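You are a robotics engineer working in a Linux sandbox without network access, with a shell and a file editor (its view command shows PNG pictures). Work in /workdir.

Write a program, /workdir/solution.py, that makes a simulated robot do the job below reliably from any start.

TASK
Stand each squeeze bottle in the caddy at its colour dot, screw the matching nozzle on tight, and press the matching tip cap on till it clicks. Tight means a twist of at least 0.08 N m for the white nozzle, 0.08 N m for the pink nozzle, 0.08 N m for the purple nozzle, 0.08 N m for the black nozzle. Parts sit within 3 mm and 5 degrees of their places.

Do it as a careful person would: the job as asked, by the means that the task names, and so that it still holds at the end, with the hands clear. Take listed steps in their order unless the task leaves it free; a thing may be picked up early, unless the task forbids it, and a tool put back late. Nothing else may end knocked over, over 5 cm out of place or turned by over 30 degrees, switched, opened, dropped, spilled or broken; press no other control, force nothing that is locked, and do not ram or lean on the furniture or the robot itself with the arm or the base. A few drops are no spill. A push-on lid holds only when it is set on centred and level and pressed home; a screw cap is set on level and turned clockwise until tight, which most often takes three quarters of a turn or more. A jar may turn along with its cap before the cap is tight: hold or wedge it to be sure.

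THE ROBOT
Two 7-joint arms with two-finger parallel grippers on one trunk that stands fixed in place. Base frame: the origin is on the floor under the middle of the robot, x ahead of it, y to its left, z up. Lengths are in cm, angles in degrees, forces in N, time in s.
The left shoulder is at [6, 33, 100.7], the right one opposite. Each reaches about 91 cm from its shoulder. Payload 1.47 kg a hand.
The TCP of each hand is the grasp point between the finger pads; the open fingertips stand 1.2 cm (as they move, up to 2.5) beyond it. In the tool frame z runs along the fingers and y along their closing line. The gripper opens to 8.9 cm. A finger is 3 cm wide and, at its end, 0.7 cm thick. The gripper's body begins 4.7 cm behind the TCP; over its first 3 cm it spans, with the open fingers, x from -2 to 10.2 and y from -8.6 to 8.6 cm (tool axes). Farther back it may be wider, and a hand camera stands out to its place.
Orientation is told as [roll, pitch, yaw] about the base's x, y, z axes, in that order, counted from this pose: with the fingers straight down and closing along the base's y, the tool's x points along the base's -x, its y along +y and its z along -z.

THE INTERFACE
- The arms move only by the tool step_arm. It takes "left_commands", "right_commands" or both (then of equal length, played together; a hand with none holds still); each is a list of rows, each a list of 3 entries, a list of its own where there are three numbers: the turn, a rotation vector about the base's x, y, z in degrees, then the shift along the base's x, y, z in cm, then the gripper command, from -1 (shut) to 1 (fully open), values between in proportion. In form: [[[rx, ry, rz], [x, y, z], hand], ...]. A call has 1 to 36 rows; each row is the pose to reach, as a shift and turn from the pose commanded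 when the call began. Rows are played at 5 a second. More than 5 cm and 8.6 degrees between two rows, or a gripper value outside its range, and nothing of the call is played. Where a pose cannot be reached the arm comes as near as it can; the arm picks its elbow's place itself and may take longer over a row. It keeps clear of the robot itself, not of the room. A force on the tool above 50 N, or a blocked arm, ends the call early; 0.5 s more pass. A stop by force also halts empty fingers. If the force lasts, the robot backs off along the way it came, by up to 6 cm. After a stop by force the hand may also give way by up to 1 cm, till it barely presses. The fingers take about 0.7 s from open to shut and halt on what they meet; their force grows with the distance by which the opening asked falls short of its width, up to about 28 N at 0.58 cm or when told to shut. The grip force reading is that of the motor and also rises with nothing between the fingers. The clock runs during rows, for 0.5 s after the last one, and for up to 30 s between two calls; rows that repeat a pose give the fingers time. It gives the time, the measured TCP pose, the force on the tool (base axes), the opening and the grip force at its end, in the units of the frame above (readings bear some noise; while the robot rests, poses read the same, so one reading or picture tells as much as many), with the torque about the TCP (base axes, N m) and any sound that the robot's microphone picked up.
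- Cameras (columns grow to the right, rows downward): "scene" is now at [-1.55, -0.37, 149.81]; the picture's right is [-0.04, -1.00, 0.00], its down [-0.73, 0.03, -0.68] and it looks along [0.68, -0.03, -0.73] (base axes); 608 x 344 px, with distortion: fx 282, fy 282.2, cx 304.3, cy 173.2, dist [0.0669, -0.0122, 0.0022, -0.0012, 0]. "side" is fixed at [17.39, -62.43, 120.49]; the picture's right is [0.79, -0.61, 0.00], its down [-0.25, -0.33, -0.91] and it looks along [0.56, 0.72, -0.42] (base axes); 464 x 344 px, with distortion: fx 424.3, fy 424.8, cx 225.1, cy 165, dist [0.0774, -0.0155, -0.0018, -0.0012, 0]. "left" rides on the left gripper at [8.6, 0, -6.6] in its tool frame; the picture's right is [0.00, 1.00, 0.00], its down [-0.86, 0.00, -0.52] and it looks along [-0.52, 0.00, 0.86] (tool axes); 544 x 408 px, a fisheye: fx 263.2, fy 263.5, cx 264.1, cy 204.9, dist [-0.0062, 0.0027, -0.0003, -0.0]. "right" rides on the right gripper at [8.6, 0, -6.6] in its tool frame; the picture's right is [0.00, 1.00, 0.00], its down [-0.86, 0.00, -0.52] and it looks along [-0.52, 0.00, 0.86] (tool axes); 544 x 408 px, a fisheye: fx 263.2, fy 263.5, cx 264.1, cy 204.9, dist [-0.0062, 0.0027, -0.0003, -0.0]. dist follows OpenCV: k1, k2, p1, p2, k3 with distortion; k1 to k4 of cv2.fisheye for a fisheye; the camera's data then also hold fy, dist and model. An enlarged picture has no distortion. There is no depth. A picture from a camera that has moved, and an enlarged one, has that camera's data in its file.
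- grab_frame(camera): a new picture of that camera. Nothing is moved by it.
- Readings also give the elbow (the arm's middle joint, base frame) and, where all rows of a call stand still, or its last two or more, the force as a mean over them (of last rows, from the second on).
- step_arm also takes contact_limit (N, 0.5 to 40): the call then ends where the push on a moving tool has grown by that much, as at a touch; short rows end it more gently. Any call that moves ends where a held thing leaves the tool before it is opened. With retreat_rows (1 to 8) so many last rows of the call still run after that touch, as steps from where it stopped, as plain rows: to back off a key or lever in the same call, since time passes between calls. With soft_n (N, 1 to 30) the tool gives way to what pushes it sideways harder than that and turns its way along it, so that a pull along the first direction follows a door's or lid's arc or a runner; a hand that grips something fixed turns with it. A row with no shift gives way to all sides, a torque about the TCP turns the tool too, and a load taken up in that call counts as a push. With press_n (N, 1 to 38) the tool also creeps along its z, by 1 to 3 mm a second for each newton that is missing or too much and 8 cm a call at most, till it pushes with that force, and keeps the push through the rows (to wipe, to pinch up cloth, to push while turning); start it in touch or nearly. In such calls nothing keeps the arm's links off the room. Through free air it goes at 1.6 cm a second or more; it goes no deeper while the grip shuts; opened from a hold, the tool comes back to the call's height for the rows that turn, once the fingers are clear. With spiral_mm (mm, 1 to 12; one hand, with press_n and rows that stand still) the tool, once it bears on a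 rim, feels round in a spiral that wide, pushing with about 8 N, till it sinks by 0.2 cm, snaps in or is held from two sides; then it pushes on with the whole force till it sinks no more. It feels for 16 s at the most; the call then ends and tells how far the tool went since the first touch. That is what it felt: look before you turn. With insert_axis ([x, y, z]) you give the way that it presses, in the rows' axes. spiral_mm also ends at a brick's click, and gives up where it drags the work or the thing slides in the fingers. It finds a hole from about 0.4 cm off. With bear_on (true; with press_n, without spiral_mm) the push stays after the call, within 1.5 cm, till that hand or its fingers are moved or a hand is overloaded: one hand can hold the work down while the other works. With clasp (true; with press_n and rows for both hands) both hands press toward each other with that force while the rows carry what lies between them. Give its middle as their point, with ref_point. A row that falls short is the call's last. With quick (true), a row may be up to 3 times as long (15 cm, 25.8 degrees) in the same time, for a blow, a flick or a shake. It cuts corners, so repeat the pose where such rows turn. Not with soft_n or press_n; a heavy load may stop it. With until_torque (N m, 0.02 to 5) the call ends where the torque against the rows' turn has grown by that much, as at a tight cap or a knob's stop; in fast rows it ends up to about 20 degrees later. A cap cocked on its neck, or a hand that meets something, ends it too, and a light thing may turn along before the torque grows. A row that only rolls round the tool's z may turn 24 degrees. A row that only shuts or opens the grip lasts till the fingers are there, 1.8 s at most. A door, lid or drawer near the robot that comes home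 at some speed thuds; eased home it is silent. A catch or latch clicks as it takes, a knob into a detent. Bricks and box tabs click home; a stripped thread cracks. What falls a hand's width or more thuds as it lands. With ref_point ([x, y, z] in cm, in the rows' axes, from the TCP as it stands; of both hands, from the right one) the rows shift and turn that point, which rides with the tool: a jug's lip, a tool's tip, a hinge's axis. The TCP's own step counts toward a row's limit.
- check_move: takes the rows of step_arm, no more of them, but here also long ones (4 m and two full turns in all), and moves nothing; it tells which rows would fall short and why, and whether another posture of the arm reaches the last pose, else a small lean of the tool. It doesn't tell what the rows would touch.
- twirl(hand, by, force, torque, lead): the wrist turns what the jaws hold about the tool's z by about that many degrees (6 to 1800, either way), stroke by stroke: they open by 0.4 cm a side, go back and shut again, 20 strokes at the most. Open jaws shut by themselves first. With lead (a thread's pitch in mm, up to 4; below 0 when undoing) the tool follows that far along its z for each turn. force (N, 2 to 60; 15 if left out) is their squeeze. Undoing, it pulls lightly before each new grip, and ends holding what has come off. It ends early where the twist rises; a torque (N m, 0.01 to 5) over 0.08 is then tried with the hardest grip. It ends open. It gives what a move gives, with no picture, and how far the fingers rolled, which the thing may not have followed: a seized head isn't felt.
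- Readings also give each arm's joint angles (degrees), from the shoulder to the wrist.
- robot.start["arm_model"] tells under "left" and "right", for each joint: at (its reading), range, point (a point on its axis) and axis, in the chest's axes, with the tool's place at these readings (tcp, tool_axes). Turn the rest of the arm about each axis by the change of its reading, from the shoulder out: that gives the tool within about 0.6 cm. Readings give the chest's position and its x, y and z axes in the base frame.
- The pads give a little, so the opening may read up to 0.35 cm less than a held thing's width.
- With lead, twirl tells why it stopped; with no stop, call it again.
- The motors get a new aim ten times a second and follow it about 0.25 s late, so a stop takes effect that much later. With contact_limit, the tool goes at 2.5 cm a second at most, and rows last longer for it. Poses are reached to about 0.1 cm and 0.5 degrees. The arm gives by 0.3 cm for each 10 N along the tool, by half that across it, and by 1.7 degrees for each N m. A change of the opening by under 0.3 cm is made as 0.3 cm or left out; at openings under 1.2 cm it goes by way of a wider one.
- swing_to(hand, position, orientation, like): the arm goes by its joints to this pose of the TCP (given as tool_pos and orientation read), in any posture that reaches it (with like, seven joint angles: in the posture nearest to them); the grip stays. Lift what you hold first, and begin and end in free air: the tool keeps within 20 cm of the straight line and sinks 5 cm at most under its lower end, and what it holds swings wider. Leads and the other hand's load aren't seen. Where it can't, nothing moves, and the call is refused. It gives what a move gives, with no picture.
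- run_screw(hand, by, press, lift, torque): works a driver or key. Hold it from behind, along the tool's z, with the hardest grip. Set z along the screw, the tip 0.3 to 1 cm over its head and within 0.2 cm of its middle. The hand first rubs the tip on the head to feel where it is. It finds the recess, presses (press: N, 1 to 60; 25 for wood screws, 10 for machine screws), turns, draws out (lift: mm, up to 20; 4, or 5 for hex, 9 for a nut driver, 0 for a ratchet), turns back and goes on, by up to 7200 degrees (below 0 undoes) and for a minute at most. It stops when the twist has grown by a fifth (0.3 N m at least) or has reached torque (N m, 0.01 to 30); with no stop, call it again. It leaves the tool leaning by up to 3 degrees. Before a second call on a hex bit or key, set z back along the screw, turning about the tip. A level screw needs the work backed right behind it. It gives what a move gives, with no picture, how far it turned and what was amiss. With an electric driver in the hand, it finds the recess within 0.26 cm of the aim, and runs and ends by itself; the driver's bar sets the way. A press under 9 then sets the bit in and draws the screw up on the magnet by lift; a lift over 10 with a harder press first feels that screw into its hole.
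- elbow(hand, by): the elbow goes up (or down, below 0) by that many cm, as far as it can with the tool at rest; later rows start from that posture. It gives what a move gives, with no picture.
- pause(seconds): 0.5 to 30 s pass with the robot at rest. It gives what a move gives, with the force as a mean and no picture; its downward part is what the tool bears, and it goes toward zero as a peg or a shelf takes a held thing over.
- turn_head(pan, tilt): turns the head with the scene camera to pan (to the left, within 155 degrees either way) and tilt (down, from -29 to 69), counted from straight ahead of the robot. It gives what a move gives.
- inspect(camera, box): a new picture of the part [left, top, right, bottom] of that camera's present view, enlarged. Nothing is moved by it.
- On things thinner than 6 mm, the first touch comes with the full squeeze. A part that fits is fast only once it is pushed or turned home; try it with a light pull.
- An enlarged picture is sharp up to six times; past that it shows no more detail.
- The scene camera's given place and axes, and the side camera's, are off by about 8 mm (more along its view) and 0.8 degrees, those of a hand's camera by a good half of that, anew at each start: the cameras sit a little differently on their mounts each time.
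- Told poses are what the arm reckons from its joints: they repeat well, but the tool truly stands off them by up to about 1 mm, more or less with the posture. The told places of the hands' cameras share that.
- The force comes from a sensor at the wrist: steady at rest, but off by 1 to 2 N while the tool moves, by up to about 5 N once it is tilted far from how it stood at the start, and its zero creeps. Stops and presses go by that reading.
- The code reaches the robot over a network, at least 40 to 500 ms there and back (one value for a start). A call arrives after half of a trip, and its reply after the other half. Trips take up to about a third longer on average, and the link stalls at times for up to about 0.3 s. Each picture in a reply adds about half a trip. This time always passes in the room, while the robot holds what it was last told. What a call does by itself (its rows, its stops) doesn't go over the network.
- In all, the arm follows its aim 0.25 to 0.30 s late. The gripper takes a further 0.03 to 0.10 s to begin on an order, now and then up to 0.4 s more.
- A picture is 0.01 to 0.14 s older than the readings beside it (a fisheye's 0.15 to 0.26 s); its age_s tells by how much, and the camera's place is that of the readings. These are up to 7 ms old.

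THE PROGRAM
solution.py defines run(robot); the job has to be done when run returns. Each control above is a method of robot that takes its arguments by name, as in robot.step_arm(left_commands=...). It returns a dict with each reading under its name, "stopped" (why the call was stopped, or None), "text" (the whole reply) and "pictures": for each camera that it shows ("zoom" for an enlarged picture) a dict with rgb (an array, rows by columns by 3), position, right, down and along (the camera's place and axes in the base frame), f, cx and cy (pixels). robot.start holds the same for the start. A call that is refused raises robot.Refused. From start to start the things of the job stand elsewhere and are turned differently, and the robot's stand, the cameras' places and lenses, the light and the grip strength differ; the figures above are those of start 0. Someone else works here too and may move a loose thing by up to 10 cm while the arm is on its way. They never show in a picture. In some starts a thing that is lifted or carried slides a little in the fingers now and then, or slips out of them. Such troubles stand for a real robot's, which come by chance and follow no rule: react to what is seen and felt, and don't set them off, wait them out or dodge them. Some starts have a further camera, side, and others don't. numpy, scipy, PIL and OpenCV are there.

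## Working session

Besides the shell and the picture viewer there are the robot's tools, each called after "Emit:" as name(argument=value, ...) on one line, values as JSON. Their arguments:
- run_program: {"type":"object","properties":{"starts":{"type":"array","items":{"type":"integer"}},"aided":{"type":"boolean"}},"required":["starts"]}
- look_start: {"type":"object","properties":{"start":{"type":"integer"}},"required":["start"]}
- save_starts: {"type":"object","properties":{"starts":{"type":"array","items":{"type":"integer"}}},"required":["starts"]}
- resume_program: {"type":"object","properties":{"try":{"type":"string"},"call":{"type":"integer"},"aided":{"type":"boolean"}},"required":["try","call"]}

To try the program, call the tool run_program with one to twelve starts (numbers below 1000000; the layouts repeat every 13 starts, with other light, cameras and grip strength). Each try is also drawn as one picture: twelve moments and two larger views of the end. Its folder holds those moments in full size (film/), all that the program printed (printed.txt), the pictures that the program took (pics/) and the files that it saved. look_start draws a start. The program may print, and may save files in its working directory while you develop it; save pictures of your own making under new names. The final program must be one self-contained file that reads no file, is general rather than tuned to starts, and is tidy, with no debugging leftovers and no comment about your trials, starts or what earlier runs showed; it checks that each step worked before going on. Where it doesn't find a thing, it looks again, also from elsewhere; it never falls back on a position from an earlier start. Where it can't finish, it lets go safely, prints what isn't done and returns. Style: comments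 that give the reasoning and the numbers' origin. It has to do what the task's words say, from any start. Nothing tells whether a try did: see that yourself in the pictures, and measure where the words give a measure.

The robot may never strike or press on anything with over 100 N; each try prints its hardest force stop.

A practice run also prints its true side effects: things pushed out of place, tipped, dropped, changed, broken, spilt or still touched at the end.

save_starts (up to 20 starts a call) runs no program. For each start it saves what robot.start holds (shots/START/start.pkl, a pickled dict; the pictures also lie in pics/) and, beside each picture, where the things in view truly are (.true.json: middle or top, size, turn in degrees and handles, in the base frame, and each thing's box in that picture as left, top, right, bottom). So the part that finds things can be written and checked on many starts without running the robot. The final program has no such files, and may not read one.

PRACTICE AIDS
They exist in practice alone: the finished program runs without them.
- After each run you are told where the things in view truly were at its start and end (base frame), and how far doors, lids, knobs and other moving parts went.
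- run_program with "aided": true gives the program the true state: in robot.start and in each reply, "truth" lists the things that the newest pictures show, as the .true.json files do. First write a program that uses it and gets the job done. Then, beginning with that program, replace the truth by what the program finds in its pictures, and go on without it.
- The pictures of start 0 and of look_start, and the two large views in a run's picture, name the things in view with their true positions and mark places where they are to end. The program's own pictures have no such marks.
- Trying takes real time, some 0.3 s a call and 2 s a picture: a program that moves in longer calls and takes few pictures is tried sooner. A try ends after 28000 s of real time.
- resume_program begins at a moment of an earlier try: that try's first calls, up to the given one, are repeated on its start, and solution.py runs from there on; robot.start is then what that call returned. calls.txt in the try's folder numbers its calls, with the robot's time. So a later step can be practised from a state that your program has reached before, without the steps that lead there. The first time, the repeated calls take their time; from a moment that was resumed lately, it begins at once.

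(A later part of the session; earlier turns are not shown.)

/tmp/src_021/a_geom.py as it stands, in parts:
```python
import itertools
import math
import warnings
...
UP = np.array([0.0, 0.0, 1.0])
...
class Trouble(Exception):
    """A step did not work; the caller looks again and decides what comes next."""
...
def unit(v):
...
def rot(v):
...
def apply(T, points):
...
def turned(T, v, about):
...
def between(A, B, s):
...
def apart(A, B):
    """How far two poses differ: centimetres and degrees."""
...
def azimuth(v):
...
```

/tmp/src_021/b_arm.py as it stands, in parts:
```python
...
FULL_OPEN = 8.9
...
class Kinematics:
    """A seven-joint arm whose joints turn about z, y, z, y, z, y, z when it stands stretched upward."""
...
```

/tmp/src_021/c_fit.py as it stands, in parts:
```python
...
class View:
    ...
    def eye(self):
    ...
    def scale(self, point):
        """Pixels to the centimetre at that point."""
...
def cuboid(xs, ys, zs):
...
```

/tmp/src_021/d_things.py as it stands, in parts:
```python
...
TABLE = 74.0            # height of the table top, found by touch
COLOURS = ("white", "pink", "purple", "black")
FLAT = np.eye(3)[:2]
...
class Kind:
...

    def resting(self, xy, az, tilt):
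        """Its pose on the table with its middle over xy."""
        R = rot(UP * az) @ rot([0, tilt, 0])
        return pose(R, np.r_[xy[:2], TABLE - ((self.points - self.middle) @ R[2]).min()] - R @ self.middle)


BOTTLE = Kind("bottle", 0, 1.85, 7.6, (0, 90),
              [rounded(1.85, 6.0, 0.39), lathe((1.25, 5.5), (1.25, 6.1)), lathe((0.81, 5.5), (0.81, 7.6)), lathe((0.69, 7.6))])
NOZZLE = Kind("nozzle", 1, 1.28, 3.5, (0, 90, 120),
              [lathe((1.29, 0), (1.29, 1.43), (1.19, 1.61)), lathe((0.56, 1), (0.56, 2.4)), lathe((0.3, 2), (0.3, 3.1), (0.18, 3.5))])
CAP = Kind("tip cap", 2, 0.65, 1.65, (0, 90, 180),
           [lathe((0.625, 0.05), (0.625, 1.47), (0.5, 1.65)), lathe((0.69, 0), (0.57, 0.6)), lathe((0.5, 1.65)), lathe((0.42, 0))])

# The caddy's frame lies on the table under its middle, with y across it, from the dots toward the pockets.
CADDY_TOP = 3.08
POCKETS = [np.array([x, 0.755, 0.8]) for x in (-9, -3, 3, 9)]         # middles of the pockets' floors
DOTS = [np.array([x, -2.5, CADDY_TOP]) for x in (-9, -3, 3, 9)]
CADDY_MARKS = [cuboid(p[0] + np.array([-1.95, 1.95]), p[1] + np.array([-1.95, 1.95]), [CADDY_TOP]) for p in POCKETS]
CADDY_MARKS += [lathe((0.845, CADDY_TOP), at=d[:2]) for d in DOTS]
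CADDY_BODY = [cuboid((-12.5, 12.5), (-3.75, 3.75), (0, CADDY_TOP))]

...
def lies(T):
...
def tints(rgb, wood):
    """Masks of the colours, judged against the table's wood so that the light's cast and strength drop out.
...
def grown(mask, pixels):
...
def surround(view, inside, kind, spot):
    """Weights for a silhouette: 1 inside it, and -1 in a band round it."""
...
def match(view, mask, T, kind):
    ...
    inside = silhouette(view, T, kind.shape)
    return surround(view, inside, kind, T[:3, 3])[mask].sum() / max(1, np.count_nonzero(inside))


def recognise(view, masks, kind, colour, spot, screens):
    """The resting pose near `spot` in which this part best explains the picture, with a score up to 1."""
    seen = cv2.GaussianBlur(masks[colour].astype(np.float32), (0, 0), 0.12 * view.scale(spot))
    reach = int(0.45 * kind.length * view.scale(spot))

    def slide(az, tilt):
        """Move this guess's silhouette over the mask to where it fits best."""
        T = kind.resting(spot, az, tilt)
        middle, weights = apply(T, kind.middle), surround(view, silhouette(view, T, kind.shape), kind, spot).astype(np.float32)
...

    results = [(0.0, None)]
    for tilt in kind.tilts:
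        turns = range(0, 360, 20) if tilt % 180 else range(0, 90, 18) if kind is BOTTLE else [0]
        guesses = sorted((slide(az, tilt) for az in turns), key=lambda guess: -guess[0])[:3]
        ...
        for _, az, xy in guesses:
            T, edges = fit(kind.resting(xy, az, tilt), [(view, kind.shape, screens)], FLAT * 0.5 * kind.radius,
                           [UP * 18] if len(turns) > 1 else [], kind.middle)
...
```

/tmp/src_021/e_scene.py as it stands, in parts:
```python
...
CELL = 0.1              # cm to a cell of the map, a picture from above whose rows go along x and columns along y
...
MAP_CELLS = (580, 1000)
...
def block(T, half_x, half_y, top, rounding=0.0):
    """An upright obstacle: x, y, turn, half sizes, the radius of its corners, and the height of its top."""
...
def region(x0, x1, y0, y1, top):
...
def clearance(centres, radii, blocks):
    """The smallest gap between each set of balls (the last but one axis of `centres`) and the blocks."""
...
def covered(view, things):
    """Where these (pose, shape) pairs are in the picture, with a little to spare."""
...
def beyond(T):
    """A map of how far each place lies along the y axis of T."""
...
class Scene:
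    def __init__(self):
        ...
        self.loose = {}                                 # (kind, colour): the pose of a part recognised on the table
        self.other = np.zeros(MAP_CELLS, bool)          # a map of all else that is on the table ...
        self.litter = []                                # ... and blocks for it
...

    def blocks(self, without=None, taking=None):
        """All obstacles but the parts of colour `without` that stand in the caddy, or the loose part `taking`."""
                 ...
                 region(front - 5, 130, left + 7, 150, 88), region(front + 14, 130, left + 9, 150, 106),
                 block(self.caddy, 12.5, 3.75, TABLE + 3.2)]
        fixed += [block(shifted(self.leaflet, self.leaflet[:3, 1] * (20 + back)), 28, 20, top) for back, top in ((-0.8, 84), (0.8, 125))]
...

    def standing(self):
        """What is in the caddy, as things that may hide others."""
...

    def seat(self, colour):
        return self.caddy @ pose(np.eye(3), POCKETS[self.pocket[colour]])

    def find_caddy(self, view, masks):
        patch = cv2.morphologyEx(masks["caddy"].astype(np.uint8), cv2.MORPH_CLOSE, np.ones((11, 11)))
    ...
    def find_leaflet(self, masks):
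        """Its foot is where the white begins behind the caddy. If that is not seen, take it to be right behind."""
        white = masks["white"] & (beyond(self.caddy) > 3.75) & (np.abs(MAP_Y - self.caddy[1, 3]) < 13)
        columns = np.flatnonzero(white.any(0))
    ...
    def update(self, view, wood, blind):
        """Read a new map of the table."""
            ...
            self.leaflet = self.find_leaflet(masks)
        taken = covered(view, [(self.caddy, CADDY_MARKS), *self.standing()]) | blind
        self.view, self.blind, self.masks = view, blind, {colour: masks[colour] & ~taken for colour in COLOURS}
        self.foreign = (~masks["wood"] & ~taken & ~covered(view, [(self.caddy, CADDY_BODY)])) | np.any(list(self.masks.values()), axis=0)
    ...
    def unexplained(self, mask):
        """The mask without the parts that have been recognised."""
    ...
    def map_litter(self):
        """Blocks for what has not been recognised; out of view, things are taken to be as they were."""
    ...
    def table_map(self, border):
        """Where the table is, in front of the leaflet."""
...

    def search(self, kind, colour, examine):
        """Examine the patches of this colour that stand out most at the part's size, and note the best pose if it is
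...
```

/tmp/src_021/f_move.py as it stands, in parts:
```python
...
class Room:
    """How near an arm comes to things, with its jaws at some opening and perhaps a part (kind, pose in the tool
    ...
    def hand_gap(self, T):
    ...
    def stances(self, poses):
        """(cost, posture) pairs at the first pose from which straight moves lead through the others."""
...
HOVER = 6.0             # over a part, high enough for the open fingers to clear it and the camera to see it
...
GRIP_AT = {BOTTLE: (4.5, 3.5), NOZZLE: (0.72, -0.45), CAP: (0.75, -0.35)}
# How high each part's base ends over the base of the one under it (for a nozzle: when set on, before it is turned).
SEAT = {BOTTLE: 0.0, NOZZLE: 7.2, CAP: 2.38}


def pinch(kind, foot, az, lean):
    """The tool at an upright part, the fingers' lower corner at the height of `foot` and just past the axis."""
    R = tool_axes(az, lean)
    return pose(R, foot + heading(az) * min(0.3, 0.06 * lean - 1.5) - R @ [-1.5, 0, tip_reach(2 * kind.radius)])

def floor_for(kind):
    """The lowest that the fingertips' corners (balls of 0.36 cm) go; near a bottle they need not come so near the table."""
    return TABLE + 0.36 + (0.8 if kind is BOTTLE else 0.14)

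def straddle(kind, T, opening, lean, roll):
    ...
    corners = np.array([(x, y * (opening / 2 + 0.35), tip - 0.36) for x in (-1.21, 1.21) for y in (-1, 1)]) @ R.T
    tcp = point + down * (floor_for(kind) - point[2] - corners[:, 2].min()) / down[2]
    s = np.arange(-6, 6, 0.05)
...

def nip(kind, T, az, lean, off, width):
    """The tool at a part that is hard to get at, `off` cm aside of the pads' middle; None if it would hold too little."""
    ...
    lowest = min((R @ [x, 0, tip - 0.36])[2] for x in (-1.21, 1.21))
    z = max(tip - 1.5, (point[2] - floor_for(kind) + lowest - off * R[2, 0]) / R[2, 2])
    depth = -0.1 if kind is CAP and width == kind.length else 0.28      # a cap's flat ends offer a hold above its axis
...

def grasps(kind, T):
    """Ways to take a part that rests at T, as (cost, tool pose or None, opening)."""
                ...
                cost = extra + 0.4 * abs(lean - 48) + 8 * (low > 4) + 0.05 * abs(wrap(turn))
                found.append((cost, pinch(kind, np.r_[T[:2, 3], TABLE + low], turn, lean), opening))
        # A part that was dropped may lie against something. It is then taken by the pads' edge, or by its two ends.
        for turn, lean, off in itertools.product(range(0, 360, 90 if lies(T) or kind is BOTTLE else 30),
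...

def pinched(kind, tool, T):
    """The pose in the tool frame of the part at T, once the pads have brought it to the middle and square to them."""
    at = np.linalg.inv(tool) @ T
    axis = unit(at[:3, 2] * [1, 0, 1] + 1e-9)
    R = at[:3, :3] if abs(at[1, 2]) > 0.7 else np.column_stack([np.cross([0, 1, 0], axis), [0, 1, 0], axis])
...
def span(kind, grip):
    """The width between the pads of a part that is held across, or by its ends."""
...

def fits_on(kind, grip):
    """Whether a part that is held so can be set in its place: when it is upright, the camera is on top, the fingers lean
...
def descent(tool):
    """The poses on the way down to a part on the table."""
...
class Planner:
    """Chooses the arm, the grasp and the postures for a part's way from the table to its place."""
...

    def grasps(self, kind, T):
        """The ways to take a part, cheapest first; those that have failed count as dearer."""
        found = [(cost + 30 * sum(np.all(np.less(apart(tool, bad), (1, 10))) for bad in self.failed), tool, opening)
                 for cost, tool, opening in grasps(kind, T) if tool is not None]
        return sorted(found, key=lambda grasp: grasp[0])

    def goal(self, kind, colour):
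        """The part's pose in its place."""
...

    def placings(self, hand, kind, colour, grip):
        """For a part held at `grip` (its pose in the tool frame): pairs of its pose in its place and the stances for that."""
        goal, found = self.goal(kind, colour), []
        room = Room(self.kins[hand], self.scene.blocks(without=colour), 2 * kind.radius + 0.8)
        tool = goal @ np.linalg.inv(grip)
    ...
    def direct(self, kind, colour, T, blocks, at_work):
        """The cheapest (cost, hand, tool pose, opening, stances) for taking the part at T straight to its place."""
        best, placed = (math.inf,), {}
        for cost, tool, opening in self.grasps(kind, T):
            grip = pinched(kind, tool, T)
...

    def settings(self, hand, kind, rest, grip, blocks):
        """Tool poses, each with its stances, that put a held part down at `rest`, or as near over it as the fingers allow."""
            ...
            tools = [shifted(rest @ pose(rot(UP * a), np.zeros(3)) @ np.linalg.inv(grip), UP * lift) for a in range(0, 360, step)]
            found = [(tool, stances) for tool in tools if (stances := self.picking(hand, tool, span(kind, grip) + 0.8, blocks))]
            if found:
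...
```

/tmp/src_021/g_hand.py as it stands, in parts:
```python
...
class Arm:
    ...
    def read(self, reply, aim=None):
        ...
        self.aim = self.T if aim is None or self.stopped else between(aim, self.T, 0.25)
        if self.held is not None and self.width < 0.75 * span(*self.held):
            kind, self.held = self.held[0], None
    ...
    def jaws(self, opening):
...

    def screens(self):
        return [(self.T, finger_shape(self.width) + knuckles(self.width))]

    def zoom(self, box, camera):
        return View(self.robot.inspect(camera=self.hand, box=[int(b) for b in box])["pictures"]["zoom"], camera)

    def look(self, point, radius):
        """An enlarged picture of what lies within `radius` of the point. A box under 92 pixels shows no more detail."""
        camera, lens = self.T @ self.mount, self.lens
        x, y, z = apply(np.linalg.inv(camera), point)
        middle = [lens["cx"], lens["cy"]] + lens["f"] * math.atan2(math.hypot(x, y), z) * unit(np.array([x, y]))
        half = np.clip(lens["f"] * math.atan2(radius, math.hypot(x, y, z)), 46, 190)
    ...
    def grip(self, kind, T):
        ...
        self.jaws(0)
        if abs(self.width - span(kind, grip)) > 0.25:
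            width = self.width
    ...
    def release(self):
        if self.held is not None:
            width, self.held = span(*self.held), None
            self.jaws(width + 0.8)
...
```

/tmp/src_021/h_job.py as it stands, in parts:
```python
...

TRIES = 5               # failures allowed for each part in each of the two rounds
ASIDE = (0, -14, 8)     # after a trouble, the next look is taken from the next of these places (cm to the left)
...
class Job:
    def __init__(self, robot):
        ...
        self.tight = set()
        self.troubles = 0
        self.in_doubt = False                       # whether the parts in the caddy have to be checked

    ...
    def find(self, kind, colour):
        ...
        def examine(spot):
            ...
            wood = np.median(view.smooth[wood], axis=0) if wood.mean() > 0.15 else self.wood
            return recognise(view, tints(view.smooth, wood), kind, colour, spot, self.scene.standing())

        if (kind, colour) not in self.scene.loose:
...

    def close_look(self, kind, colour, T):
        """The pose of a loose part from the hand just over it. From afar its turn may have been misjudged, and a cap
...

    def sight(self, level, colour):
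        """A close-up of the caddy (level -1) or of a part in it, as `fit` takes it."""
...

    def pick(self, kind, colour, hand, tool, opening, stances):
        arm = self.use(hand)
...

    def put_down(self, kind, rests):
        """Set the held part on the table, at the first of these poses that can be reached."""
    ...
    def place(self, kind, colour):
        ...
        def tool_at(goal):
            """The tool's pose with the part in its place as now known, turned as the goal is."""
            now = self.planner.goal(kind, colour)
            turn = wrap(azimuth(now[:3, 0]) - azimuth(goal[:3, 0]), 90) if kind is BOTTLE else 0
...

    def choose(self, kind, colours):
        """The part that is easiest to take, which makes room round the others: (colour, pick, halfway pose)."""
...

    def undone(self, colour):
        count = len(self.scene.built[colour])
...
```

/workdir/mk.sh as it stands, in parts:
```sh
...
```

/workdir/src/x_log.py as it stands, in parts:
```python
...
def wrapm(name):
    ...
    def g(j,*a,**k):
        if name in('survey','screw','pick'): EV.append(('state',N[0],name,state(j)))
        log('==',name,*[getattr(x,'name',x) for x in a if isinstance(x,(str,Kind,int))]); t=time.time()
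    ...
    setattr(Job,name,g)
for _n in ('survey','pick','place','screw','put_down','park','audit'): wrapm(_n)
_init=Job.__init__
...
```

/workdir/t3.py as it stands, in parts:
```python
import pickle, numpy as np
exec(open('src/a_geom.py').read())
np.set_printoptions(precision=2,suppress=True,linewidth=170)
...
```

```bash
cd /workdir && python - <<'E'
from ed import edit
edit('src/d_things.py',
('''    def resting(self, xy, az, tilt):
        """Its pose on the table with its middle over xy."""
        R = rot(UP * az) @ rot([0, tilt, 0])
        return pose(R, np.r_[xy[:2], TABLE - ((self.points - self.middle) @ R[2]).min()] - R @ self.middle)
''','''    def resting(self, xy, az, tilt, ground=TABLE):
        """Its pose on a surface at the height `ground`, with its middle over xy."""
        R = rot(UP * az) @ rot([0, tilt, 0])
        return pose(R, np.r_[xy[:2], ground - ((self.points - self.middle) @ R[2]).min()] - R @ self.middle)

    def ground(self, T):
        return apply(T, self.points)[:, 2].min()
'''))
edit('src/f_move.py',
('''def floor_for(kind):
    """The lowest that the fingertips' corners (balls of 0.36 cm) go; near a bottle they need not come so near the table."""
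    return TABLE + 0.36''','''def floor_for(kind, T):
    """The lowest that the fingertips' corners (balls of 0.36 cm) go; near a bottle they need not come so near the ground."""
    return kind.ground(T) + 0.36'''),
('floor_for(kind) - point[2]','floor_for(kind, T) - point[2]'),
('point[2] - floor_for(kind) + lowest','point[2] - floor_for(kind, T) + lowest'),
('np.r_[T[:2, 3], TABLE + low]','np.r_[T[:2, 3], kind.ground(T) + low]'),
('''def pinched(kind, tool, T):''','''def tweaks(kind, T, turn):
    """Holds that are only good enough for dragging a part, whichever way it points, as (cost, tool pose, opening), with
    the tool in steps of 15 degrees from the azimuth `turn`. The pads have to meet it near where it is widest."""
    points, tip, floor, found = apply(T, kind.points), tip_reach(2 * kind.radius), floor_for(kind, T), []
    for az, lean in itertools.product(turn + np.arange(0, 360, 15), (-50, -38, -25, -15, -8, 0, 8, 15, 25, 38, 50, 62, 75)):
        R = tool_axes(az, lean)
        y = points @ R[:, 1]
        middle = points.mean(0) + R[:, 1] * ((y.max() + y.min()) / 2 - y.mean())
        corner = R @ [math.copysign(1.21, -lean), 0, tip - 0.36]
        for along in np.arange(-3, 3.1, 0.25):
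            tcp = np.r_[middle[:2], floor] + heading(az) * along - corner
            x, _, z = ((points - tcp) @ R).T
            depth = np.minimum(1.465 - np.abs(x), tip - 0.137 - z)       # how far each point lies inside the pads' outline
            if np.any(depth > 0.05) and np.ptp(y[depth > 0.05]) > max(0.55, 0.9 * np.ptp(y[depth > -0.4])):
                cost = 60 * (1 - np.ptp(y[depth > 0.05]) / np.ptp(y)) - 40 * min(0.8, depth[y == y.max()][0], depth[y == y.min()][0])
                found += [(cost + extra, pose(R, tcp), min(FULL_OPEN, np.ptp(y) + spare)) for extra, spare in ((0, 1.4), (8, 0.7))]
    return found


def pinched(kind, tool, T):'''),
('''    def grasps(self, kind, T):
        """The ways to take a part, cheapest first; those that have failed count as dearer."""
        found = [(cost + 30 * sum(np.all(np.less(apart(tool, bad), (1, 10))) for bad in self.failed), tool, opening)
                 for cost, tool, opening in grasps(kind, T) if tool is not None]
''','''    def ranked(self, holds):
        """Ways to take a part, cheapest first; those that have failed count as dearer."""
        found = [(cost + 30 * sum(np.all(np.less(apart(tool, bad), (1, 10))) for bad in self.failed), tool, opening)
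                 for cost, tool, opening in holds if tool is not None]
'''),
('self.grasps(kind, T)','self.ranked(grasps(kind, T))'),
('''    def settings(self''','''    def drag(self, kind, T, blocks, hands):
        """For a part that is too hemmed in to be taken: (hand, the tool's poses from above it to a freer place on the
        table, opening, stances)."""
        points, around = apply(T, kind.points), [b for b in blocks if b[6] > TABLE + 0.5]
        ends = []
        for az, far in itertools.product(range(0, 360, 20), (4, 7)):
            way, drop = heading(az) * far, UP * (TABLE - kind.ground(T))
            gaps = clearance(points + np.array([UP * 0.3 + way * s for s in np.linspace(0, 1, 8)] + [way + drop])[:, None], 0, around)
            x, y, _ = points.mean(0) + way
            if gaps.min() > min(0, gaps[0]) - 0.05 and gaps[-1] > 0.8 and x > self.scene.front + 4 and y < self.scene.left - 4:
                ends.append((0.3 * math.dist((x, y), (60, 0)) + 0.2 * far - min(gaps[-1], 3), way, drop))
        for _, tool, opening in self.ranked(tweaks(kind, T, azimuth(self.scene.caddy[:3, 0]))) if ends else ():
            for hand in hands:
                room = Room(self.kins[hand], blocks, opening)
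                if room.hand_gap(tool) > 0 and room.stances(descent(tool)):
                    for _, way, drop in sorted(ends, key=lambda end: end[0])[:8]:
                        poses = descent(tool) + [shifted(tool, d) for d in (UP * 0.3, UP * 0.3 + way / 2, UP * 0.3 + way, way + drop)]
                        if stances := room.stances(poses):
                            return hand, poses, opening, stances
        return None

    def settings(self'''))
E
cat > t18.py <<'E'
exec(open('t9.py').read().split("def sim")[0])
def mc(s,seed,N):
    rng=np.random.default_rng(seed*100+s); st=pickle.load(open(f'shots/{s}/start.pkl','rb')); th=layout(s)
    kins={h:Kinematics(st,h) for h in ('right','left')}; sc=Scene(); cup=max(th['green dosing cup'],key=lambda t:t['centre'][1])['centre']
    sc.front=cup[0]-6.2; sc.left=cup[1]+52.3; c=th['bottle caddy'][0]; sc.caddy=pose(rot(UP*c['yaw']),[*c['centre'][:2],74]); sc.pocket=dict(zip(COLOURS,range(4))); sc.leaflet=pose(rot(UP*-90),[c['centre'][0]+7,c['centre'][1],74])
    sc.litter=[region(cup[0]-2.5,cup[0]+2.5,-90,cup[1]+2.5,78.7),region(cup[0]+4.5,cup[0]+11,-90,cup[1]-1,78.7),region(cup[0]+13,cup[0]+36,-90,cup[1]-.5,78.7)]
    P=Planner(sc,kins)
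    for i in range(N):
        k=(NOZZLE,CAP)[i%2]; where=('wall','wall','ledge','ledge')[i%4]; sc.pocket=dict(zip(COLOURS,rng.permutation(4))); sc.built={c:[] for c in COLOURS}
        for kk in (BOTTLE,NOZZLE,CAP)[:k.level+1]:
            for c in COLOURS:
                if (kk,c)!=(k,'pink'): sc.built[c].append((kk,shifted(P.goal(kk,c),-UP*.75*(kk is NOZZLE))))
        tilt=rng.choice(k.tilts,p=[.15,.5,.35] if k is NOZZLE else [.1,.8,.1]); bl=sc.blocks(); obst=[b for b in bl if b[6]>(74.5 if where=='wall' else 77.5)]
        while True:
            az=rng.uniform(0,360) if rng.random()<.6 else azimuth(sc.caddy[:3,0])+rng.choice([0,180])
            xy=apply(sc.caddy,[POCKETS[sc.pocket['pink']][0]+rng.uniform(-3,3),-3.75-rng.uniform(0,4) if where=='wall' else rng.uniform(-3.3,-1),0])[:2]
            T=k.resting(xy,az,tilt,TABLE+(CADDY_TOP if where=='ledge' else 0)); g=clearance(apply(T,k.points),0,obst)
            if g>0 and (where=='ledge' or g<.2): break
        t=time.time(); r=P.direct(k,'pink',T,bl,'left'); how=f'direct {r[0]:.0f}'
        if r[0]==math.inf:
            r=P.detour(k,'pink',T,bl); how='detour' if r else 'STUCK'
        t1=time.time(); r=P.drag(k,T,bl,kins)
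        if r:
            R=r[1][2][:3,:3]; cost=[c for c,tl,o in tweaks(k,T,azimuth(sc.caddy[:3,0])) if np.allclose(tl,r[1][2]) and o==r[2]][0]
            how+=f' | drag {r[0][0]} cost {cost:.0f} az {azimuth(np.cross(R[:,1],-UP)):.0f} lean {math.degrees(math.asin(R[2,0])):.0f} by {(r[1][-1]-r[1][2])[:3,3].round(0)}'
        else: how+=' | NODRAG'
        print(s,k.name[:3],tilt,where,xy.round(0),round(az),'gap %.1f'%g,how,'%.0f+%.0fs'%(t1-t,time.time()-t1),flush=True)
for s in map(int,sys.argv[3:]): mc(s,int(sys.argv[1]),int(sys.argv[2]))
E
export OMP_NUM_THREADS=1; (timeout 550 python t18.py 1 4 0 1 2 3 4 5 6 > /tmp/a.txt 2>&1 &) ; timeout 550 python t18.py 1 4 7 8 9 10 11 12 > /tmp/b.txt 2>&1; sleep 20; cat /tmp/a.txt /tmp/b.txt
```

```text
0 noz 90 wall [76. -6.] 98 gap 0.1 detour | drag r cost -30 az 173 lean -8 by [-7.  2.  0.] 2+1s
0 tip 90 wall [74. 10.] 98 gap 0.1 STUCK | drag l cost 5 az -172 lean -8 by [-5. -4.  0.] 0+2s
0 noz 120 ledge [78. -2.] 62 gap 0.2 STUCK | drag r cost -3 az -142 lean -15 by [-7.  0. -3.] 0+1s
0 tip 90 ledge [77.  5.] 98 gap 0.1 detour | drag l cost 10 az -7 lean 15 by [-7. -2. -3.] 0+2s
1 noz 120 wall [74. 13.] 93 gap 0.1 STUCK | drag r cost -4 az 3 lean 62 by [-5. -4.  0.] 0+2s
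1 tip 90 wall [74. 17.] 93 gap 0.1 detour | drag l cost 5 az 168 lean -8 by [-5. -4.  0.] 1+2s
1 noz 120 ledge [76. 21.] -87 gap 0.7 detour | drag l cost -32 az -72 lean 0 by [-5. -4. -3.] 2+1s
1 tip 90 ledge [76. 19.] 56 gap 0.6 detour | drag l cost -17 az -162 lean 0 by [-5. -4. -3.] 1+1s
2 noz 90 wall [74. -1.] -86 gap 0.2 detour | drag r cost -30 az 19 lean 8 by [-7.  0.  0.] 1+1s
2 tip 90 wall [74.  8.] 266 gap 0.1 STUCK | drag l cost -3 az -176 lean -8 by [-7. -2.  0.] 0+1s
2 noz 90 ledge [76.  9.] 141 gap 0.2 direct 44 | drag l cost -32 az -11 lean 8 by [-7. -2. -3.] 0+3s
2 tip 90 ledge [77.  7.] 296 gap 0.2 detour | drag l cost -5 az -11 lean 8 by [-7. -2. -3.] 1+1s
3 noz 90 wall [76.  8.] 42 gap 0.2 detour | drag l cost -32 az 19 lean 8 by [-7. -2.  0.] 1+1s
3 tip 90 wall [77. 11.] 94 gap 0.1 detour | drag l cost 5 az 169 lean -8 by [-5. -4.  0.] 0+1s
3 noz 90 ledge [78. 25.] 94 gap 0.3 detour | drag l cost -27 az 169 lean 0 by [-5. -4. -3.] 1+1s
3 tip 90 ledge [78.  9.] 95 gap 1.3 detour | drag l cost -6 az -11 lean 15 by [-7. -2. -3.] 0+1s
4 noz 90 wall [76. -6.] 131 gap 0.1 detour | drag r cost -32 az 14 lean 8 by [-7.  2.  0.] 2+1s
4 tip 90 wall [78. 16.] -91 gap 0.1 detour | drag l cost -11 az 149 lean -8 by [-5. -4.  0.] 0+1s
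4 noz 0 ledge [79. 16.] 296 gap 0.8 direct 8 | drag l cost 6 az -16 lean 50 by [-5. -4. -3.] 1+1s
4 tip 0 ledge [79.  5.] -91 gap 1.1 direct 4 | drag r cost 11 az 29 lean 50 by [-7. -2. -3.] 1+1s
5 noz 0 wall [71.  8.] 94 gap 0.1 detour | drag r cost 7 az 4 lean 62 by [-5. -4.  0.] 4+1s
5 tip 90 wall [72.  7.] -86 gap 0.2 STUCK | drag l cost 5 az -161 lean -8 by [-7. -2.  0.] 0+1s
5 noz 90 ledge [73. 12.] 196 gap 0.4 direct 18 | drag l cost -21 az 19 lean 8 by [-7. -2. -3.] 1+1s
5 tip 90 ledge [75.  5.] 94 gap 0.3 detour | drag l cost 5 az -11 lean 8 by [-7.  0. -3.] 0+1s
6 noz 0 wall [72.  8.] 347 gap 0.0 direct 18 | drag r cost 7 az -16 lean 50 by [-5. -4.  0.] 1+1s
6 tip 90 wall [73.  5.] 170 gap 0.1 STUCK | drag r cost 12 az 179 lean -15 by [-7. -2.  0.] 0+1s
6 noz 120 ledge [ 74. -15.] 194 gap 0.1 direct 42 | drag r cost -32 az 29 lean 8 by [-7.  2. -3.] 0+1s
6 tip 90 ledge [75. -8.] 89 gap 0.6 detour | drag r cost -7 az 14 lean 8 by [-7.  2. -3.] 0+1s
7 noz 90 wall [75. -0.] 83 gap 0.0 detour | drag l cost -23 az 158 lean -8 by [-7.  0.  0.] 1+1s
7 tip 90 wall [76.  9.] 304 gap 0.0 STUCK | drag l cost -8 az 158 lean -8 by [-7. -2.  0.] 0+1s
7 noz 120 ledge [ 76. -14.] 324 gap 0.8 detour | drag r cost -32 az -22 lean 0 by [-7.  2. -3.] 2+1s
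7 tip 90 ledge [77. -3.] 169 gap 0.5 STUCK | drag r cost 29 az -7 lean 15 by [-7.  0. -3.] 0+2s
8 noz 0 wall [77.  7.] 99 gap 0.2 detour | drag r cost 7 az 9 lean 62 by [-7. -2.  0.] 5+2s
8 tip 90 wall [79. -6.] 28 gap 0.0 STUCK | drag r cost 9 az -171 lean -15 by [-7.  2.  0.] 0+2s
8 noz 90 ledge [78. 14.] -81 gap 0.7 detour | drag l cost -32 az -21 lean 8 by [-7. -2. -3.] 1+1s
8 tip 90 ledge [79. 13.] -81 gap 0.3 detour | drag l cost -3 az -6 lean 8 by [-7. -2. -3.] 0+1s
9 noz 120 wall [74. 10.] 83 gap 0.2 STUCK | drag r cost -4 az -7 lean 62 by [-5. -4.  0.] 0+1s
9 tip 180 wall [74.  8.] 245 gap 0.2 STUCK | drag r cost -21 az -7 lean 25 by [-7. -2.  0.] 0+3s
9 noz 90 ledge [76.  7.] 107 gap 0.6 detour | drag l cost -32 az -7 lean 8 by [-7.  0. -3.] 2+1s
9 tip 0 ledge [77. 10.] 218 gap 0.3 detour | drag l cost 13 az -22 lean 62 by [-7. -2. -3.] 4+1s
10 noz 120 wall [71. 15.] 151 gap 0.1 direct 66 | drag l cost -32 az 2 lean 8 by [-5. -4.  0.] 0+1s
10 tip 90 wall [72. 18.] 92 gap 0.0 detour | drag l cost -10 az -178 lean 0 by [-4. -6.  0.] 0+1s
10 noz 120 ledge [74.  1.] 46 gap 0.5 detour | drag r cost -32 az 17 lean 15 by [-7.  0. -3.] 1+1s
10 tip 90 ledge [74.  6.] 186 gap 1.2 direct 56 | drag l cost -7 az 2 lean 8 by [-7.  0. -3.] 0+1s
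11 noz 90 wall [73. 12.] -99 gap 0.1 detour | drag l cost -30 az 6 lean 8 by [-5. -4.  0.] 1+1s
11 tip 90 wall [72.  1.] 25 gap 0.1 STUCK | drag r cost -5 az 171 lean -8 by [-7.  0.  0.] 0+1s
11 noz 90 ledge [74.  3.] 276 gap 0.3 detour | drag l cost -11 az 171 lean -15 by [-7. -2. -3.] 1+1s
11 tip 90 ledge [73. -5.] 315 gap 0.8 detour | drag r cost -13 az 6 lean 62 by [-7.  2. -3.] 0+1s
12 noz 120 wall [73.  7.] 84 gap 0.2 STUCK | drag r cost -4 az -6 lean 62 by [-7. -2.  0.] 0+1s
12 tip 180 wall [74. 15.] 175 gap 0.1 STUCK | drag l cost -21 az 174 lean -8 by [-5. -4.  0.] 0+2s
12 noz 120 ledge [76. 15.] 270 gap 0.7 STUCK | drag r cost -3 az 24 lean 50 by [-5. -4. -3.] 0+1s
12 tip 90 ledge [76. 15.] 300 gap 0.5 detour | drag l cost -9 az 174 lean -8 by [-7. -2. -3.] 0+1s
```

```bash
cd /workdir && python - <<'E'
from ed import edit
# ---- drop the nips: dragging replaces them
edit('src/f_move.py',
(('def nip(kind','def grasps(kind, T):'),''),
(('        # A part that was dropped may lie against','    return found\n\n\ndef tweaks'),''),
(('    axis = unit(at[:3, 2] * [1, 0, 1] + 1e-9)','def fits_on'),'''    axis = unit(at[:3, 2] * [1, 0, 1])
    R = np.column_stack([np.cross([0, 1, 0], axis), [0, 1, 0], axis])
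    return pose(R, apply(at, kind.middle) * [1, 0, 1] - R @ kind.middle)


'''),
('span(kind, grip) + 0.8','2 * kind.radius + 0.8'),
('def drag(self, kind, T, blocks, hands):','def dragging(self, kind, T, blocks):'),
('''            for hand in hands:
                room = Room(self.kins[hand], blocks, opening)
''','''            for hand, kin in self.kins.items():
                room = Room(kin, blocks, opening)
'''))
edit('src/g_hand.py',
('self.width < 0.75 * span(*self.held)','self.width < 1.5 * self.held[0].radius'),
('abs(self.width - span(kind, grip)) > 0.25','abs(self.width - 2 * kind.radius) > 0.25'),
('width, self.held = span(*self.held), None','width, self.held = 2 * self.held[0].radius, None'))
edit('src/d_things.py',
('return surround(view, inside, kind, T[:3, 3])[mask].sum() / max','return np.sum(surround(view, inside, kind, T[:3, 3]) * mask) / max'),
('''    """The resting pose near `spot` in which this part best explains the picture, with a score up to 1."""
''','''    """The resting pose in which this part best explains the picture, with a score up to 1. `spot` is about where it
    is, half its length over the surface that it rests on."""
'''),
('''    reach = int(0.45 * kind.length * view.scale(spot))
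''','''    reach, ground = int(0.45 * kind.length * view.scale(spot)), spot[2] - kind.length / 2
'''),
('T = kind.resting(spot, az, tilt)','T = kind.resting(spot, az, tilt, ground)'),
('fit(kind.resting(xy, az, tilt), ','fit(kind.resting(xy, az, tilt, ground), '),
('''    for tilt in kind.tilts:
        turns''','''    for tilt in kind.tilts if np.isclose(ground, (TABLE, TABLE + CADDY_TOP)).any() else (0,):
        turns'''))
edit('src/e_scene.py',
('''    def seat(self, colour):
        return self.caddy @ pose(np.eye(3), POCKETS[self.pocket[colour]])
''','''    def screens(self):
        return [(self.caddy, CADDY_BODY), *self.standing()]

    def seat(self, colour):
        return self.caddy @ pose(np.eye(3), POCKETS[self.pocket[colour]])

    def goal(self, kind, colour):
        """The part's pose in its place."""
        under = self.built[colour][-1][1] if kind.level else self.seat(colour)
        return pose(self.caddy[:3, :3], under[:3, 3] + UP * SEAT[kind])
'''),
(('    def search(self',None),'''    def spots(self, kind, colour, lost):
        """Where to look for a part, as (spot, whether it lies in a large patch of this colour): first the patches that
        stand out most at the part's size. One that is `lost` may have fallen in front of its bottle or into its place,
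        where it hardly stands out from what has the same colour."""
        patch = self.unexplained(self.masks[colour]) & self.table_map(0)
        size = kind.radius * 0.85 / CELL
        peaks = np.subtract(*(cv2.GaussianBlur(patch.astype(np.float32), (0, 0), s) for s in (size, 2 * size)))
        labels, _ = ndimage.label(patch)
        large = patch & (np.bincount(labels.ravel())[labels] * CELL ** 2 > 50)
        large = grown(large.astype(np.uint8), 1 / CELL)
        peaks *= np.where(large, 0.5, 1)            # the rack and the gloves are white too
        for _ in range(7):
            _, height, _, at = cv2.minMaxLoc(peaks)
            if height < 0.06:
                break
            for ground in (0, CADDY_TOP):
                spot = self.view.locate(np.array(at), TABLE + ground + kind.length / 2)
                outside = (np.abs(apply(np.linalg.inv(self.caddy), spot)[:2]) - CADDY_HALF).max()
                if outside < 0.3 if ground else outside > -0.3:
                    yield spot, large[at[::-1]]
            cv2.circle(peaks, at, int(2.2 * kind.radius / CELL), 0, -1)
        if lost and len(self.built[colour]) == kind.level:
            yield apply(self.goal(kind, colour), kind.middle), False
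            for aside in (0, -1, 1) if kind.level else ():
                yield apply(self.caddy, DOTS[self.pocket[colour]] + [aside * kind.radius * 2, 0.3, kind.length / 2]), False

    def search(self, kind, colour, examine):
        """Note the best pose that `examine` finds for a part, if it is good enough. Parts on the open table score 0.65 to
        0.95, the rack's pegs 0.6 at most and other things 0.4. One that leans on something or is partly hidden scores
        in between, so less is asked for once it has been missed."""
        missed = self.missed[kind, colour]
        found = (max(0.43, 0.61 - 0.09 * missed), None)
        for spot, large in self.spots(kind, colour, missed > 0):
            score, T = examine(spot)
            if score > max(found[0], 0.61 * large):
                found = score, T
            if found[0] > 0.72:
                break
        if found[1] is None:
            self.missed[kind, colour] += 1
        else:
            self.loose[kind, colour] = found[1]
            self.map_litter()


'''),
('''        self.other = np.zeros(MAP_CELLS, bool)          # a map''','''        self.missed = collections.Counter()             # (kind, colour): how often it was looked for in vain
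        self.other = np.zeros(MAP_CELLS, bool)          # a map'''),
('block(self.caddy, 12.5, 3.75, TABLE + 3.2)','block(self.caddy, *CADDY_HALF, TABLE + 3.2)'),
('(beyond(self.caddy) > 3.75)','(beyond(self.caddy) > CADDY_HALF[1])'),
('''        taken = covered(view, [(self.caddy, CADDY_MARKS), *self.standing()]) | blind
''','''        taken = self.painted(view) | blind
'''),
('''    def find_caddy(self''','''    def painted(self, view):
        """Where a picture shows the dots and the parts in the caddy, whose colours tell nothing of loose parts."""
        return covered(view, [(self.caddy, CADDY_MARKS), *self.standing()])

    def find_caddy(self'''))
edit('src/a_geom.py',('import itertools\n','import collections\nimport itertools\n'))
edit('src/d_things.py',
('CADDY_TOP = 3.08\n','CADDY_HALF, CADDY_TOP = np.array([12.5, 3.75]), 3.08\n'),
('CADDY_BODY = [cuboid((-12.5, 12.5), (-3.75, 3.75), (0, CADDY_TOP))]','CADDY_BODY = [cuboid(*np.outer(CADDY_HALF, (-1, 1)), (0, CADDY_TOP))]'),
('''
# The caddy's frame''','''# How high each part's base ends over the base of the one under it (for a nozzle: when set on, before it is turned).
SEAT = {BOTTLE: 0.0, NOZZLE: 7.2, CAP: 2.38}

# The caddy's frame'''))
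edit('src/f_move.py',
(("# How high each part's base ends",'\n\ndef pinch('),''),
(('    def goal(self','    def placings('),''),
('goal, found = self.goal(kind, colour), []','goal, found = self.scene.goal(kind, colour), []'))
edit('src/h_job.py',
('self.planner.goal(','self.scene.goal('),
("TRIES = 5               # failures allowed for each part in each of the two rounds","TRIES = 8               # attempts allowed for each part in each of the two rounds"),
('''        self.troubles = 0
''','''        self.balked = collections.Counter()         # (kind, colour): how often running a part could not be taken
        self.troubles = 0
'''),
('''            return recognise(view, tints(view.smooth, wood), kind, colour, spot, self.scene.standing())
''','''            trust = np.where(self.scene.painted(view), 0.5, 1.0)
            masks = {name: mask * trust for name, mask in tints(view.smooth, wood).items()}
            return recognise(view, masks, kind, colour, spot, self.scene.screens())
'''),
(('    def close_look(','    def sight('),'''    def close_look(self, kind, T):
        """The pose of a loose part from the hand just over it, or None. From afar its turn may have been misjudged, and
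        the small parts look much alike however they rest."""
        spot = apply(T, kind.middle)
        sights = [(self.arm.look(spot, 0.6 * kind.length + 1.5), kind.shape, self.arm.screens() + self.scene.screens())]
        guesses = [turned(T, UP * a, spot) for a in ((0, 14, -14) if kind is BOTTLE or lies(T) else (0,))]
        if kind is not BOTTLE:
            others = [kind.resting(spot, az, tilt, kind.ground(T)) for tilt in kind.tilts for az in range(0, 360, 30 if tilt % 180 else 360)]
            guesses += [other for other in others if other[:3, 2] @ T[:3, 2] < 0.9]
        fits = [fit(guess, sights, FLAT * 0.8, [UP * 10] if kind is BOTTLE or lies(guess) else [], kind.middle) for guess in guesses]
        seen, edges = max(fits, key=lambda result: result[1])
        return seen if edges > 0.35 else None       # a true pose scores over 0.5, the bare table under 0.3

'''),
(('    def pick(self','    def put_down('),'''    def hover(self, kind, colour, hand, poses, opening, stances):
        """Bring the hand over a loose part. Returns its pose as it was seen from afar, and as it is seen from there."""
        self.use(hand).jaws(opening)
        self.go(poses, stances)
        T = self.scene.loose.pop((kind, colour))
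        return T, self.close_look(kind, T)

    def pick(self, kind, colour, hand, tool, opening, stances):
        self.balked[kind, colour] += 1
        T, seen = self.hover(kind, colour, hand, descent(tool), opening, stances)
        if seen is None:
            raise Trouble(f"the {colour} {kind.name} is not where it was")
        if apart(seen, T)[1] > 30:
            self.scene.loose[kind, colour] = seen
            raise Trouble(f"the {colour} {kind.name} points another way than it seemed")
        arm, tool = self.arm, seen @ np.linalg.inv(T) @ tool
        # The neighbours' places are from afar, hence up to half a centimetre off.
        if self.room(self.scene.blocks()).hand_gap(tool) < -0.6:
            raise Trouble(f"there is less room round the {colour} {kind.name} than it seemed")
        arm.reach(shifted(tool, UP * HOVER))
        try:
            if not arm.lands(tool):
                raise Trouble(f"the fingers touched something on their way down to the {colour} {kind.name}")
            arm.grip(kind, seen)
            arm.line(shifted(tool, UP * 3))
        except Trouble:
            self.planner.failed.append(tool)
            arm.jaws(opening)
            arm.line(shifted(tool, UP * HOVER))
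            raise
        self.balked[kind, colour] = self.scene.missed[kind, colour] = 0

    def drag(self, kind, colour, hand, poses, opening, stances):
        """Draw a part that cannot be taken where it is into the open, by whatever hold there is. The next look at the
        table tells what came of it."""
        T, seen = self.hover(kind, colour, hand, poses, opening, stances)
        error = np.zeros(3) if seen is None else (apply(seen, kind.middle) - apply(T, kind.middle)) * [1, 1, 0]
        arm, (over, _, tool, *pull) = self.arm, (shifted(P, error) for P in poses)
        self.planner.failed.append(tool)
        try:
            # The fingers pass what hems the part in by a millimetre; where they land on it, try a little further out.
            for out in np.outer((0, 0.15, 0.3, 0.5), unit((pull[-1] - tool)[:3, 3] * [1, 1, 0])):
                arm.reach(shifted(over, out))
                if arm.lands(shifted(tool, out)):
                    arm.jaws(0)
                    break
            if not 0.4 < arm.width < opening - 0.3:
                raise Trouble(f"the fingers get no hold of the {colour} {kind.name}")
            any(arm.touches(shifted(P, out), 0.4) for P in pull)
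        finally:
            arm.jaws(opening)
            arm.line(shifted(arm.aim, UP * (over[2, 3] - arm.aim[2, 3])))
        self.balked[kind, colour] = 0

'''),
(('    def choose(self','    def undone('),'''    def fetch(self, kind, colour, direct):
        """Bring a loose part to its place by the plan `direct`, or else to where there will be such a plan."""
        T, blocks = self.scene.loose[kind, colour], self.scene.blocks(taking=(kind, colour))
        balked = self.balked[kind, colour] % 4
        if balked < 2 and direct[0] < math.inf:
            self.pick(kind, colour, *direct[1:])
            if kind is NOZZLE:
                self.turned[colour] = 0.0
            self.place(kind, colour)
            print(f"{colour} {kind.name}: in place")
        elif balked < 2 and (plan := self.planner.detour(kind, colour, T, blocks)):
            self.pick(kind, colour, *plan[:4])
            self.put_down(kind, plan[4:])
            print(f"{colour} {kind.name}: moved to where it can be taken")
        else:
            self.balked[kind, colour] += 1
            plan = self.planner.dragging(kind, T, blocks) if balked else None
            if plan is None:
                del self.scene.loose[kind, colour]          # perhaps misjudged, so look at it afresh
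                raise Trouble(f"there is no way to take the {colour} {kind.name}")
            self.drag(kind, colour, *plan)
            print(f"{colour} {kind.name}: drawn into the open")

    def fit_all(self, kind):
        scene, tries = self.scene, collections.Counter()
        while colours := [colour for colour in COLOURS if self.due(kind, colour) and tries[colour] < TRIES]:
            try:
                self.let_go()
                self.survey()
                due = [colour for colour in colours if self.due(kind, colour)]
                begun = [colour for colour in due if len(scene.built[colour]) > kind.level]
                if begun:
                    colours = begun[:1]
                else:
                    # The part that is easiest to take goes first, which makes room round the others.
                    plans = {colour: self.planner.direct(kind, colour, scene.loose[kind, colour], scene.blocks(taking=(kind, colour)),
                                                         self.arm.hand) for colour in due if (kind, colour) in scene.loose}
                    if not plans:
                        raise Trouble(f"no {' or '.join(colours)} {kind.name} is in sight")
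                    colours = [min(plans, key=lambda colour: (plans[colour][0], tries[colour]))]
                    self.fetch(kind, colours[0], plans[colours[0]])
                if kind is NOZZLE and len(scene.built[colours[0]]) > 1:
                    self.screw(colours[0])
            except Trouble as trouble:
                print(f"trouble: {trouble}")
                self.troubles, self.in_doubt = self.troubles + 1, True
            tries.update(colours)

'''))
E
cat >> src/x_log.py <<'E'

# fault injection: inject.txt = "P_bottle P_nozzle P_cap phases"
INJ=open('/workdir/inject.txt').read().split(); RNG=[None]; DONE=set(); ARMED=[None]
_place=Job.place
def place(j,kind,colour):
    if RNG[0] is None: RNG[0]=np.random.default_rng(int(abs(j.scene.caddy[0,3])*1e4))
    if INJ and (kind,colour) not in DONE and RNG[0].random()<float(INJ[kind.level]):
        ph=RNG[0].choice(list(INJ[3])); ARMED[0]=[{'b':2,'m':2,'n':2,'a':3,'e':3}[ph],{'b':RNG[0].uniform(0,.4),'m':RNG[0].uniform(.4,.75),'n':RNG[0].uniform(.75,1),'a':0,'e':1}[ph],ph]
    DONE.add((kind,colour))
    try: return _place(j,kind,colour)
    finally: ARMED[0]=None
Job.place=place
_reach=Arm.reach
def reach(s,T):
    a=ARMED[0]
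    if a:
        a[0]-=1
        if not a[0]:
            ARMED[0]=None; print(f'INJECT {a[2]} {a[1]:.2f}'); s.line(between(s.aim,T,a[1])); s.jaws(s.width+.6); s.line(s.aim); s.jaws(0)
    _reach(s,T)
Arm.reach=reach
E
sed -i "s/for _n in ('survey','pick','place','screw','put_down','park','audit')/for _n in ('survey','pick','drag','place','screw','put_down','park','audit')/; s/if name in('survey','screw','pick')/if name in('survey','screw','pick','drag')/" src/x_log.py
sed -i 's/P\.goal(/sc.goal(/g; s/P\.drag(k,T,bl,kins)/P.dragging(k,T,bl)/' t17.py t18.py
echo "0 0 0 b" > inject.txt; echo "3000 4500" > limit.txt; ./mk.sh dev; grep -n "span(" src/*.py; grep -n "def screens" -B2 -A3 src/e_scene.py; grep -n "screens +=" src/h_job.py
export OMP_NUM_THREADS=1; (timeout 550 python t9.py 1 0 1 2 3 4 5 6 > /tmp/a.txt 2>&1 &) ; timeout 550 python t9.py 1 7 8 9 10 11 12 > /tmp/b.txt 2>&1; sleep 25; cat /tmp/a.txt /tmp/b.txt | cut -c1-600
```

```text
1881 solution.py
102-        return [(T, kind.shape) for parts in self.built.values() for kind, T in parts]
103-
104:    def screens(self):
105-        return [(self.caddy, CADDY_BODY), *self.standing()]
106-
107-    def seat(self, colour):
143:        screens += [part for part in scene.standing() if part[0] is not T] + [(scene.caddy, CADDY_BODY)]
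0 22s pib:r3/l48/3,1 whb:r5/l48/2,2 pub:r6/l48/3,2 blb:r8/l48/3,2 whn:r5/l48/2,2 [r l60 60>70 5] pin:r13/l78/4,4 [r l48 60>70 8] bln:r15/l60/6,6 [r l48 60>70 5] pun:l55/l90/4,6 [l l48 15>70 7] wht:l11/l90/3,4 put:l14/l90/4,4 blt:l20/l90/8,6 pit:l24/l90/9,7
1 19s blb:r5/l48/4,1 whb:l14/l48/3,2 pub:l4/l48/3,1 pib:l7/l48/3,2 bln:l10/l78/5,4 [l l48 15>70 6] whn:l15/l60/6,4 [l l48 60>70 7] pin:l15/l60/6,4 [l l48 45>70 6] pun:l15/l78/4,5 [l l48 30>70 4] pit:r23/l90/4,4 blt:r10/l90/3,3 put:r27/l90/5,5 STUCK tip cap ['white']
2 21s pub:r12/l48/3,1 blb:l15/l48/4,2 whb:l7/l48/2,2 pib:l10/l38/2,3 whn:l14/l78/3,4 [l l48 60>70 2] pun:l14/l78/4,5 [l l48 30>70 2] pin:l16/l60/4,4 [l l48 45>70 6] bln:l16/l60/7,4 [l l48 15>70 4] wht:l20/l90/2,5 blt:l20/l90/11,7 pit:l14/l90/5,5 put:l20/l90/8,10
3 25s whb:l11/l48/3,2^2 pub:l4/l48/2,1 blb:l6/l48/4,3 pib:l10/l48/3,2 whn:l4/l48/2,1 [l l48 60>70 2] pin:l14/l60/3,4 [l l48 0>70 5] pun:l14/l60/4,5 [l l48 45>70 6] bln:l14/l60/4,4 [l l48 30>70 4] blt:l4/l48/3,2 put:l11/l90/2,3 wht:l15/l90/4,4 pit:l34/l90/8,9^5
4 23s pub:r5/l48/3,1 pib:r15/l68/3,1 whb:l19/l48/6,3 blb:l14/l48/5,2 whn:l15/l60/5,4 [l l36 30>70 4] pin:r21/l78/3,4 [l l48 30>70 4] pun:l22/l90/3,4 [l l48 15>70 6] bln:l32/l78/3,4 [r l48 45>70 4] blt:r11/l90/4,3 wht:l12/l48/3,1 pit:l14/l90/2,6 put:l25/l90/21,9
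5 21s whb:r7/l58/4,1 pub:r9/l48/3,2 blb:r13/l58/2,4 pib:l26/l38/4,2 pin:l4/l48/2,1 [l l48 45>70 2] whn:l4/l48/2,1 [l l48 60>70 2] bln:l15/l78/4,8 [l l48 0>70 7] pun:l15/l60/4,4 [l l48 30>70 5] blt:l16/l90/2,5 put:l15/l90/19,9 wht:l16/l90/5,4 pit:l22/l90/10,8
7 24s pib:r3/l48/3,1 pub:r4/l48/3,3^3 blb:r9/l48/5,3 whb:r15/l58/4,2 whn:r10/l78/3,4 [r l48 60>70 11] bln:r13/l70/4,9 [r l48 75>70 8] pin:r16/l60/2,5 [r l48 60>70 7] pun:l25/l78/5,5 [r l48 75>70 3] wht:r10/l48/8,2 blt:r12/l90/3,4 put:r14/l90/4,3 pit:r24/l90/12,8
8 16s pub:r6/l48/3,2 whb:l10/l48/3,1 pib:l23/l38/3,3 blb:r32/l58/6,2 pun:l21/l70/5,12 [l l48 15>70 7] bln:l16/l78/2,4 [r l48 60>70 4] whn:l45/l90/4,3 [l l48 15>70 7] pin:l40/l70/4,4 [l l48 30>70 4] wht:l15/l90/3,3 put:l16/l90/9,9 pit:l13/l90/5,4 blt:l16/l90/6,4
9 19s blb:r2/l48/3,1 pub:r5/l48/1,2 whb:l14/l48/3,1 pib:l25/l38/3,3 pin:l13/l60/4,5 [l l48 0>70 7] bln:l14/l78/3,4 [l l48 15>70 7] pun:l16/l60/3,4 [l l48 30>70 6] whn:r30/l78/3,4 [l l48 30>70 4] wht:l7/l48/4,2 put:l16/l90/3,6 blt:l25/l90/9,9 STUCK tip cap ['pink']
10 23s pub:r3/l48/4,1 blb:r8/l48/3,2 pib:l12/l48/3,1 whb:l12/l48/6,3 whn:l14/l78/6,4 [l l36 60>70 3] pun:l15/l60/5,4 [l l48 45>70 6] pin:r20/l78/3,4 [l l48 60>70 4] MOVE bln:l/5,1/1s bln:l25/l90/1,5 [l l48 30>70 2] pit:l12/l90/3,4 wht:l16/l90/4,3 blt:l21/l90/4,4 put:r23/l90/3,6
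11 20s pub:r8/l48/3,5 whb:l12/l48/3,1 pib:l6/l48/2,2 blb:l8/l48/3,2 pun:l5/l48/4,2 [l l48 30>70 1] bln:l17/l70/5,6 [l l48 15>70 7] pin:r20/l78/3,4 [r l48 60>70 9] whn:r14/l78/4,4 [l l48 15>70 4] pit:l6/l48/5,2 put:l13/l90/2,3 wht:l16/l90/4,4 blt:l20/l90/17,7
12 24s pub:r4/l48/3,2 blb:r6/l48/2,2 whb:l19/l48/4,3^2 pib:l11/l48/6,3 pun:l4/l48/2,1 [l l48 30>70 4] bln:l15/l60/6,4 [l l48 0>70 4] pin:l18/l78/3,8 [l l48 15>70 9] whn:r24/l78/3,4 [l l48 45>70 5] blt:l12/l90/3,5 wht:l13/l90/4,3 pit:l13/l90/4,3 put:r17/l90/3,4
```

```bash
cd /workdir && echo "0.3 0.5 0.7 mnnae" > inject.txt && ./mk.sh dev
```

```text
1881 solution.py
```

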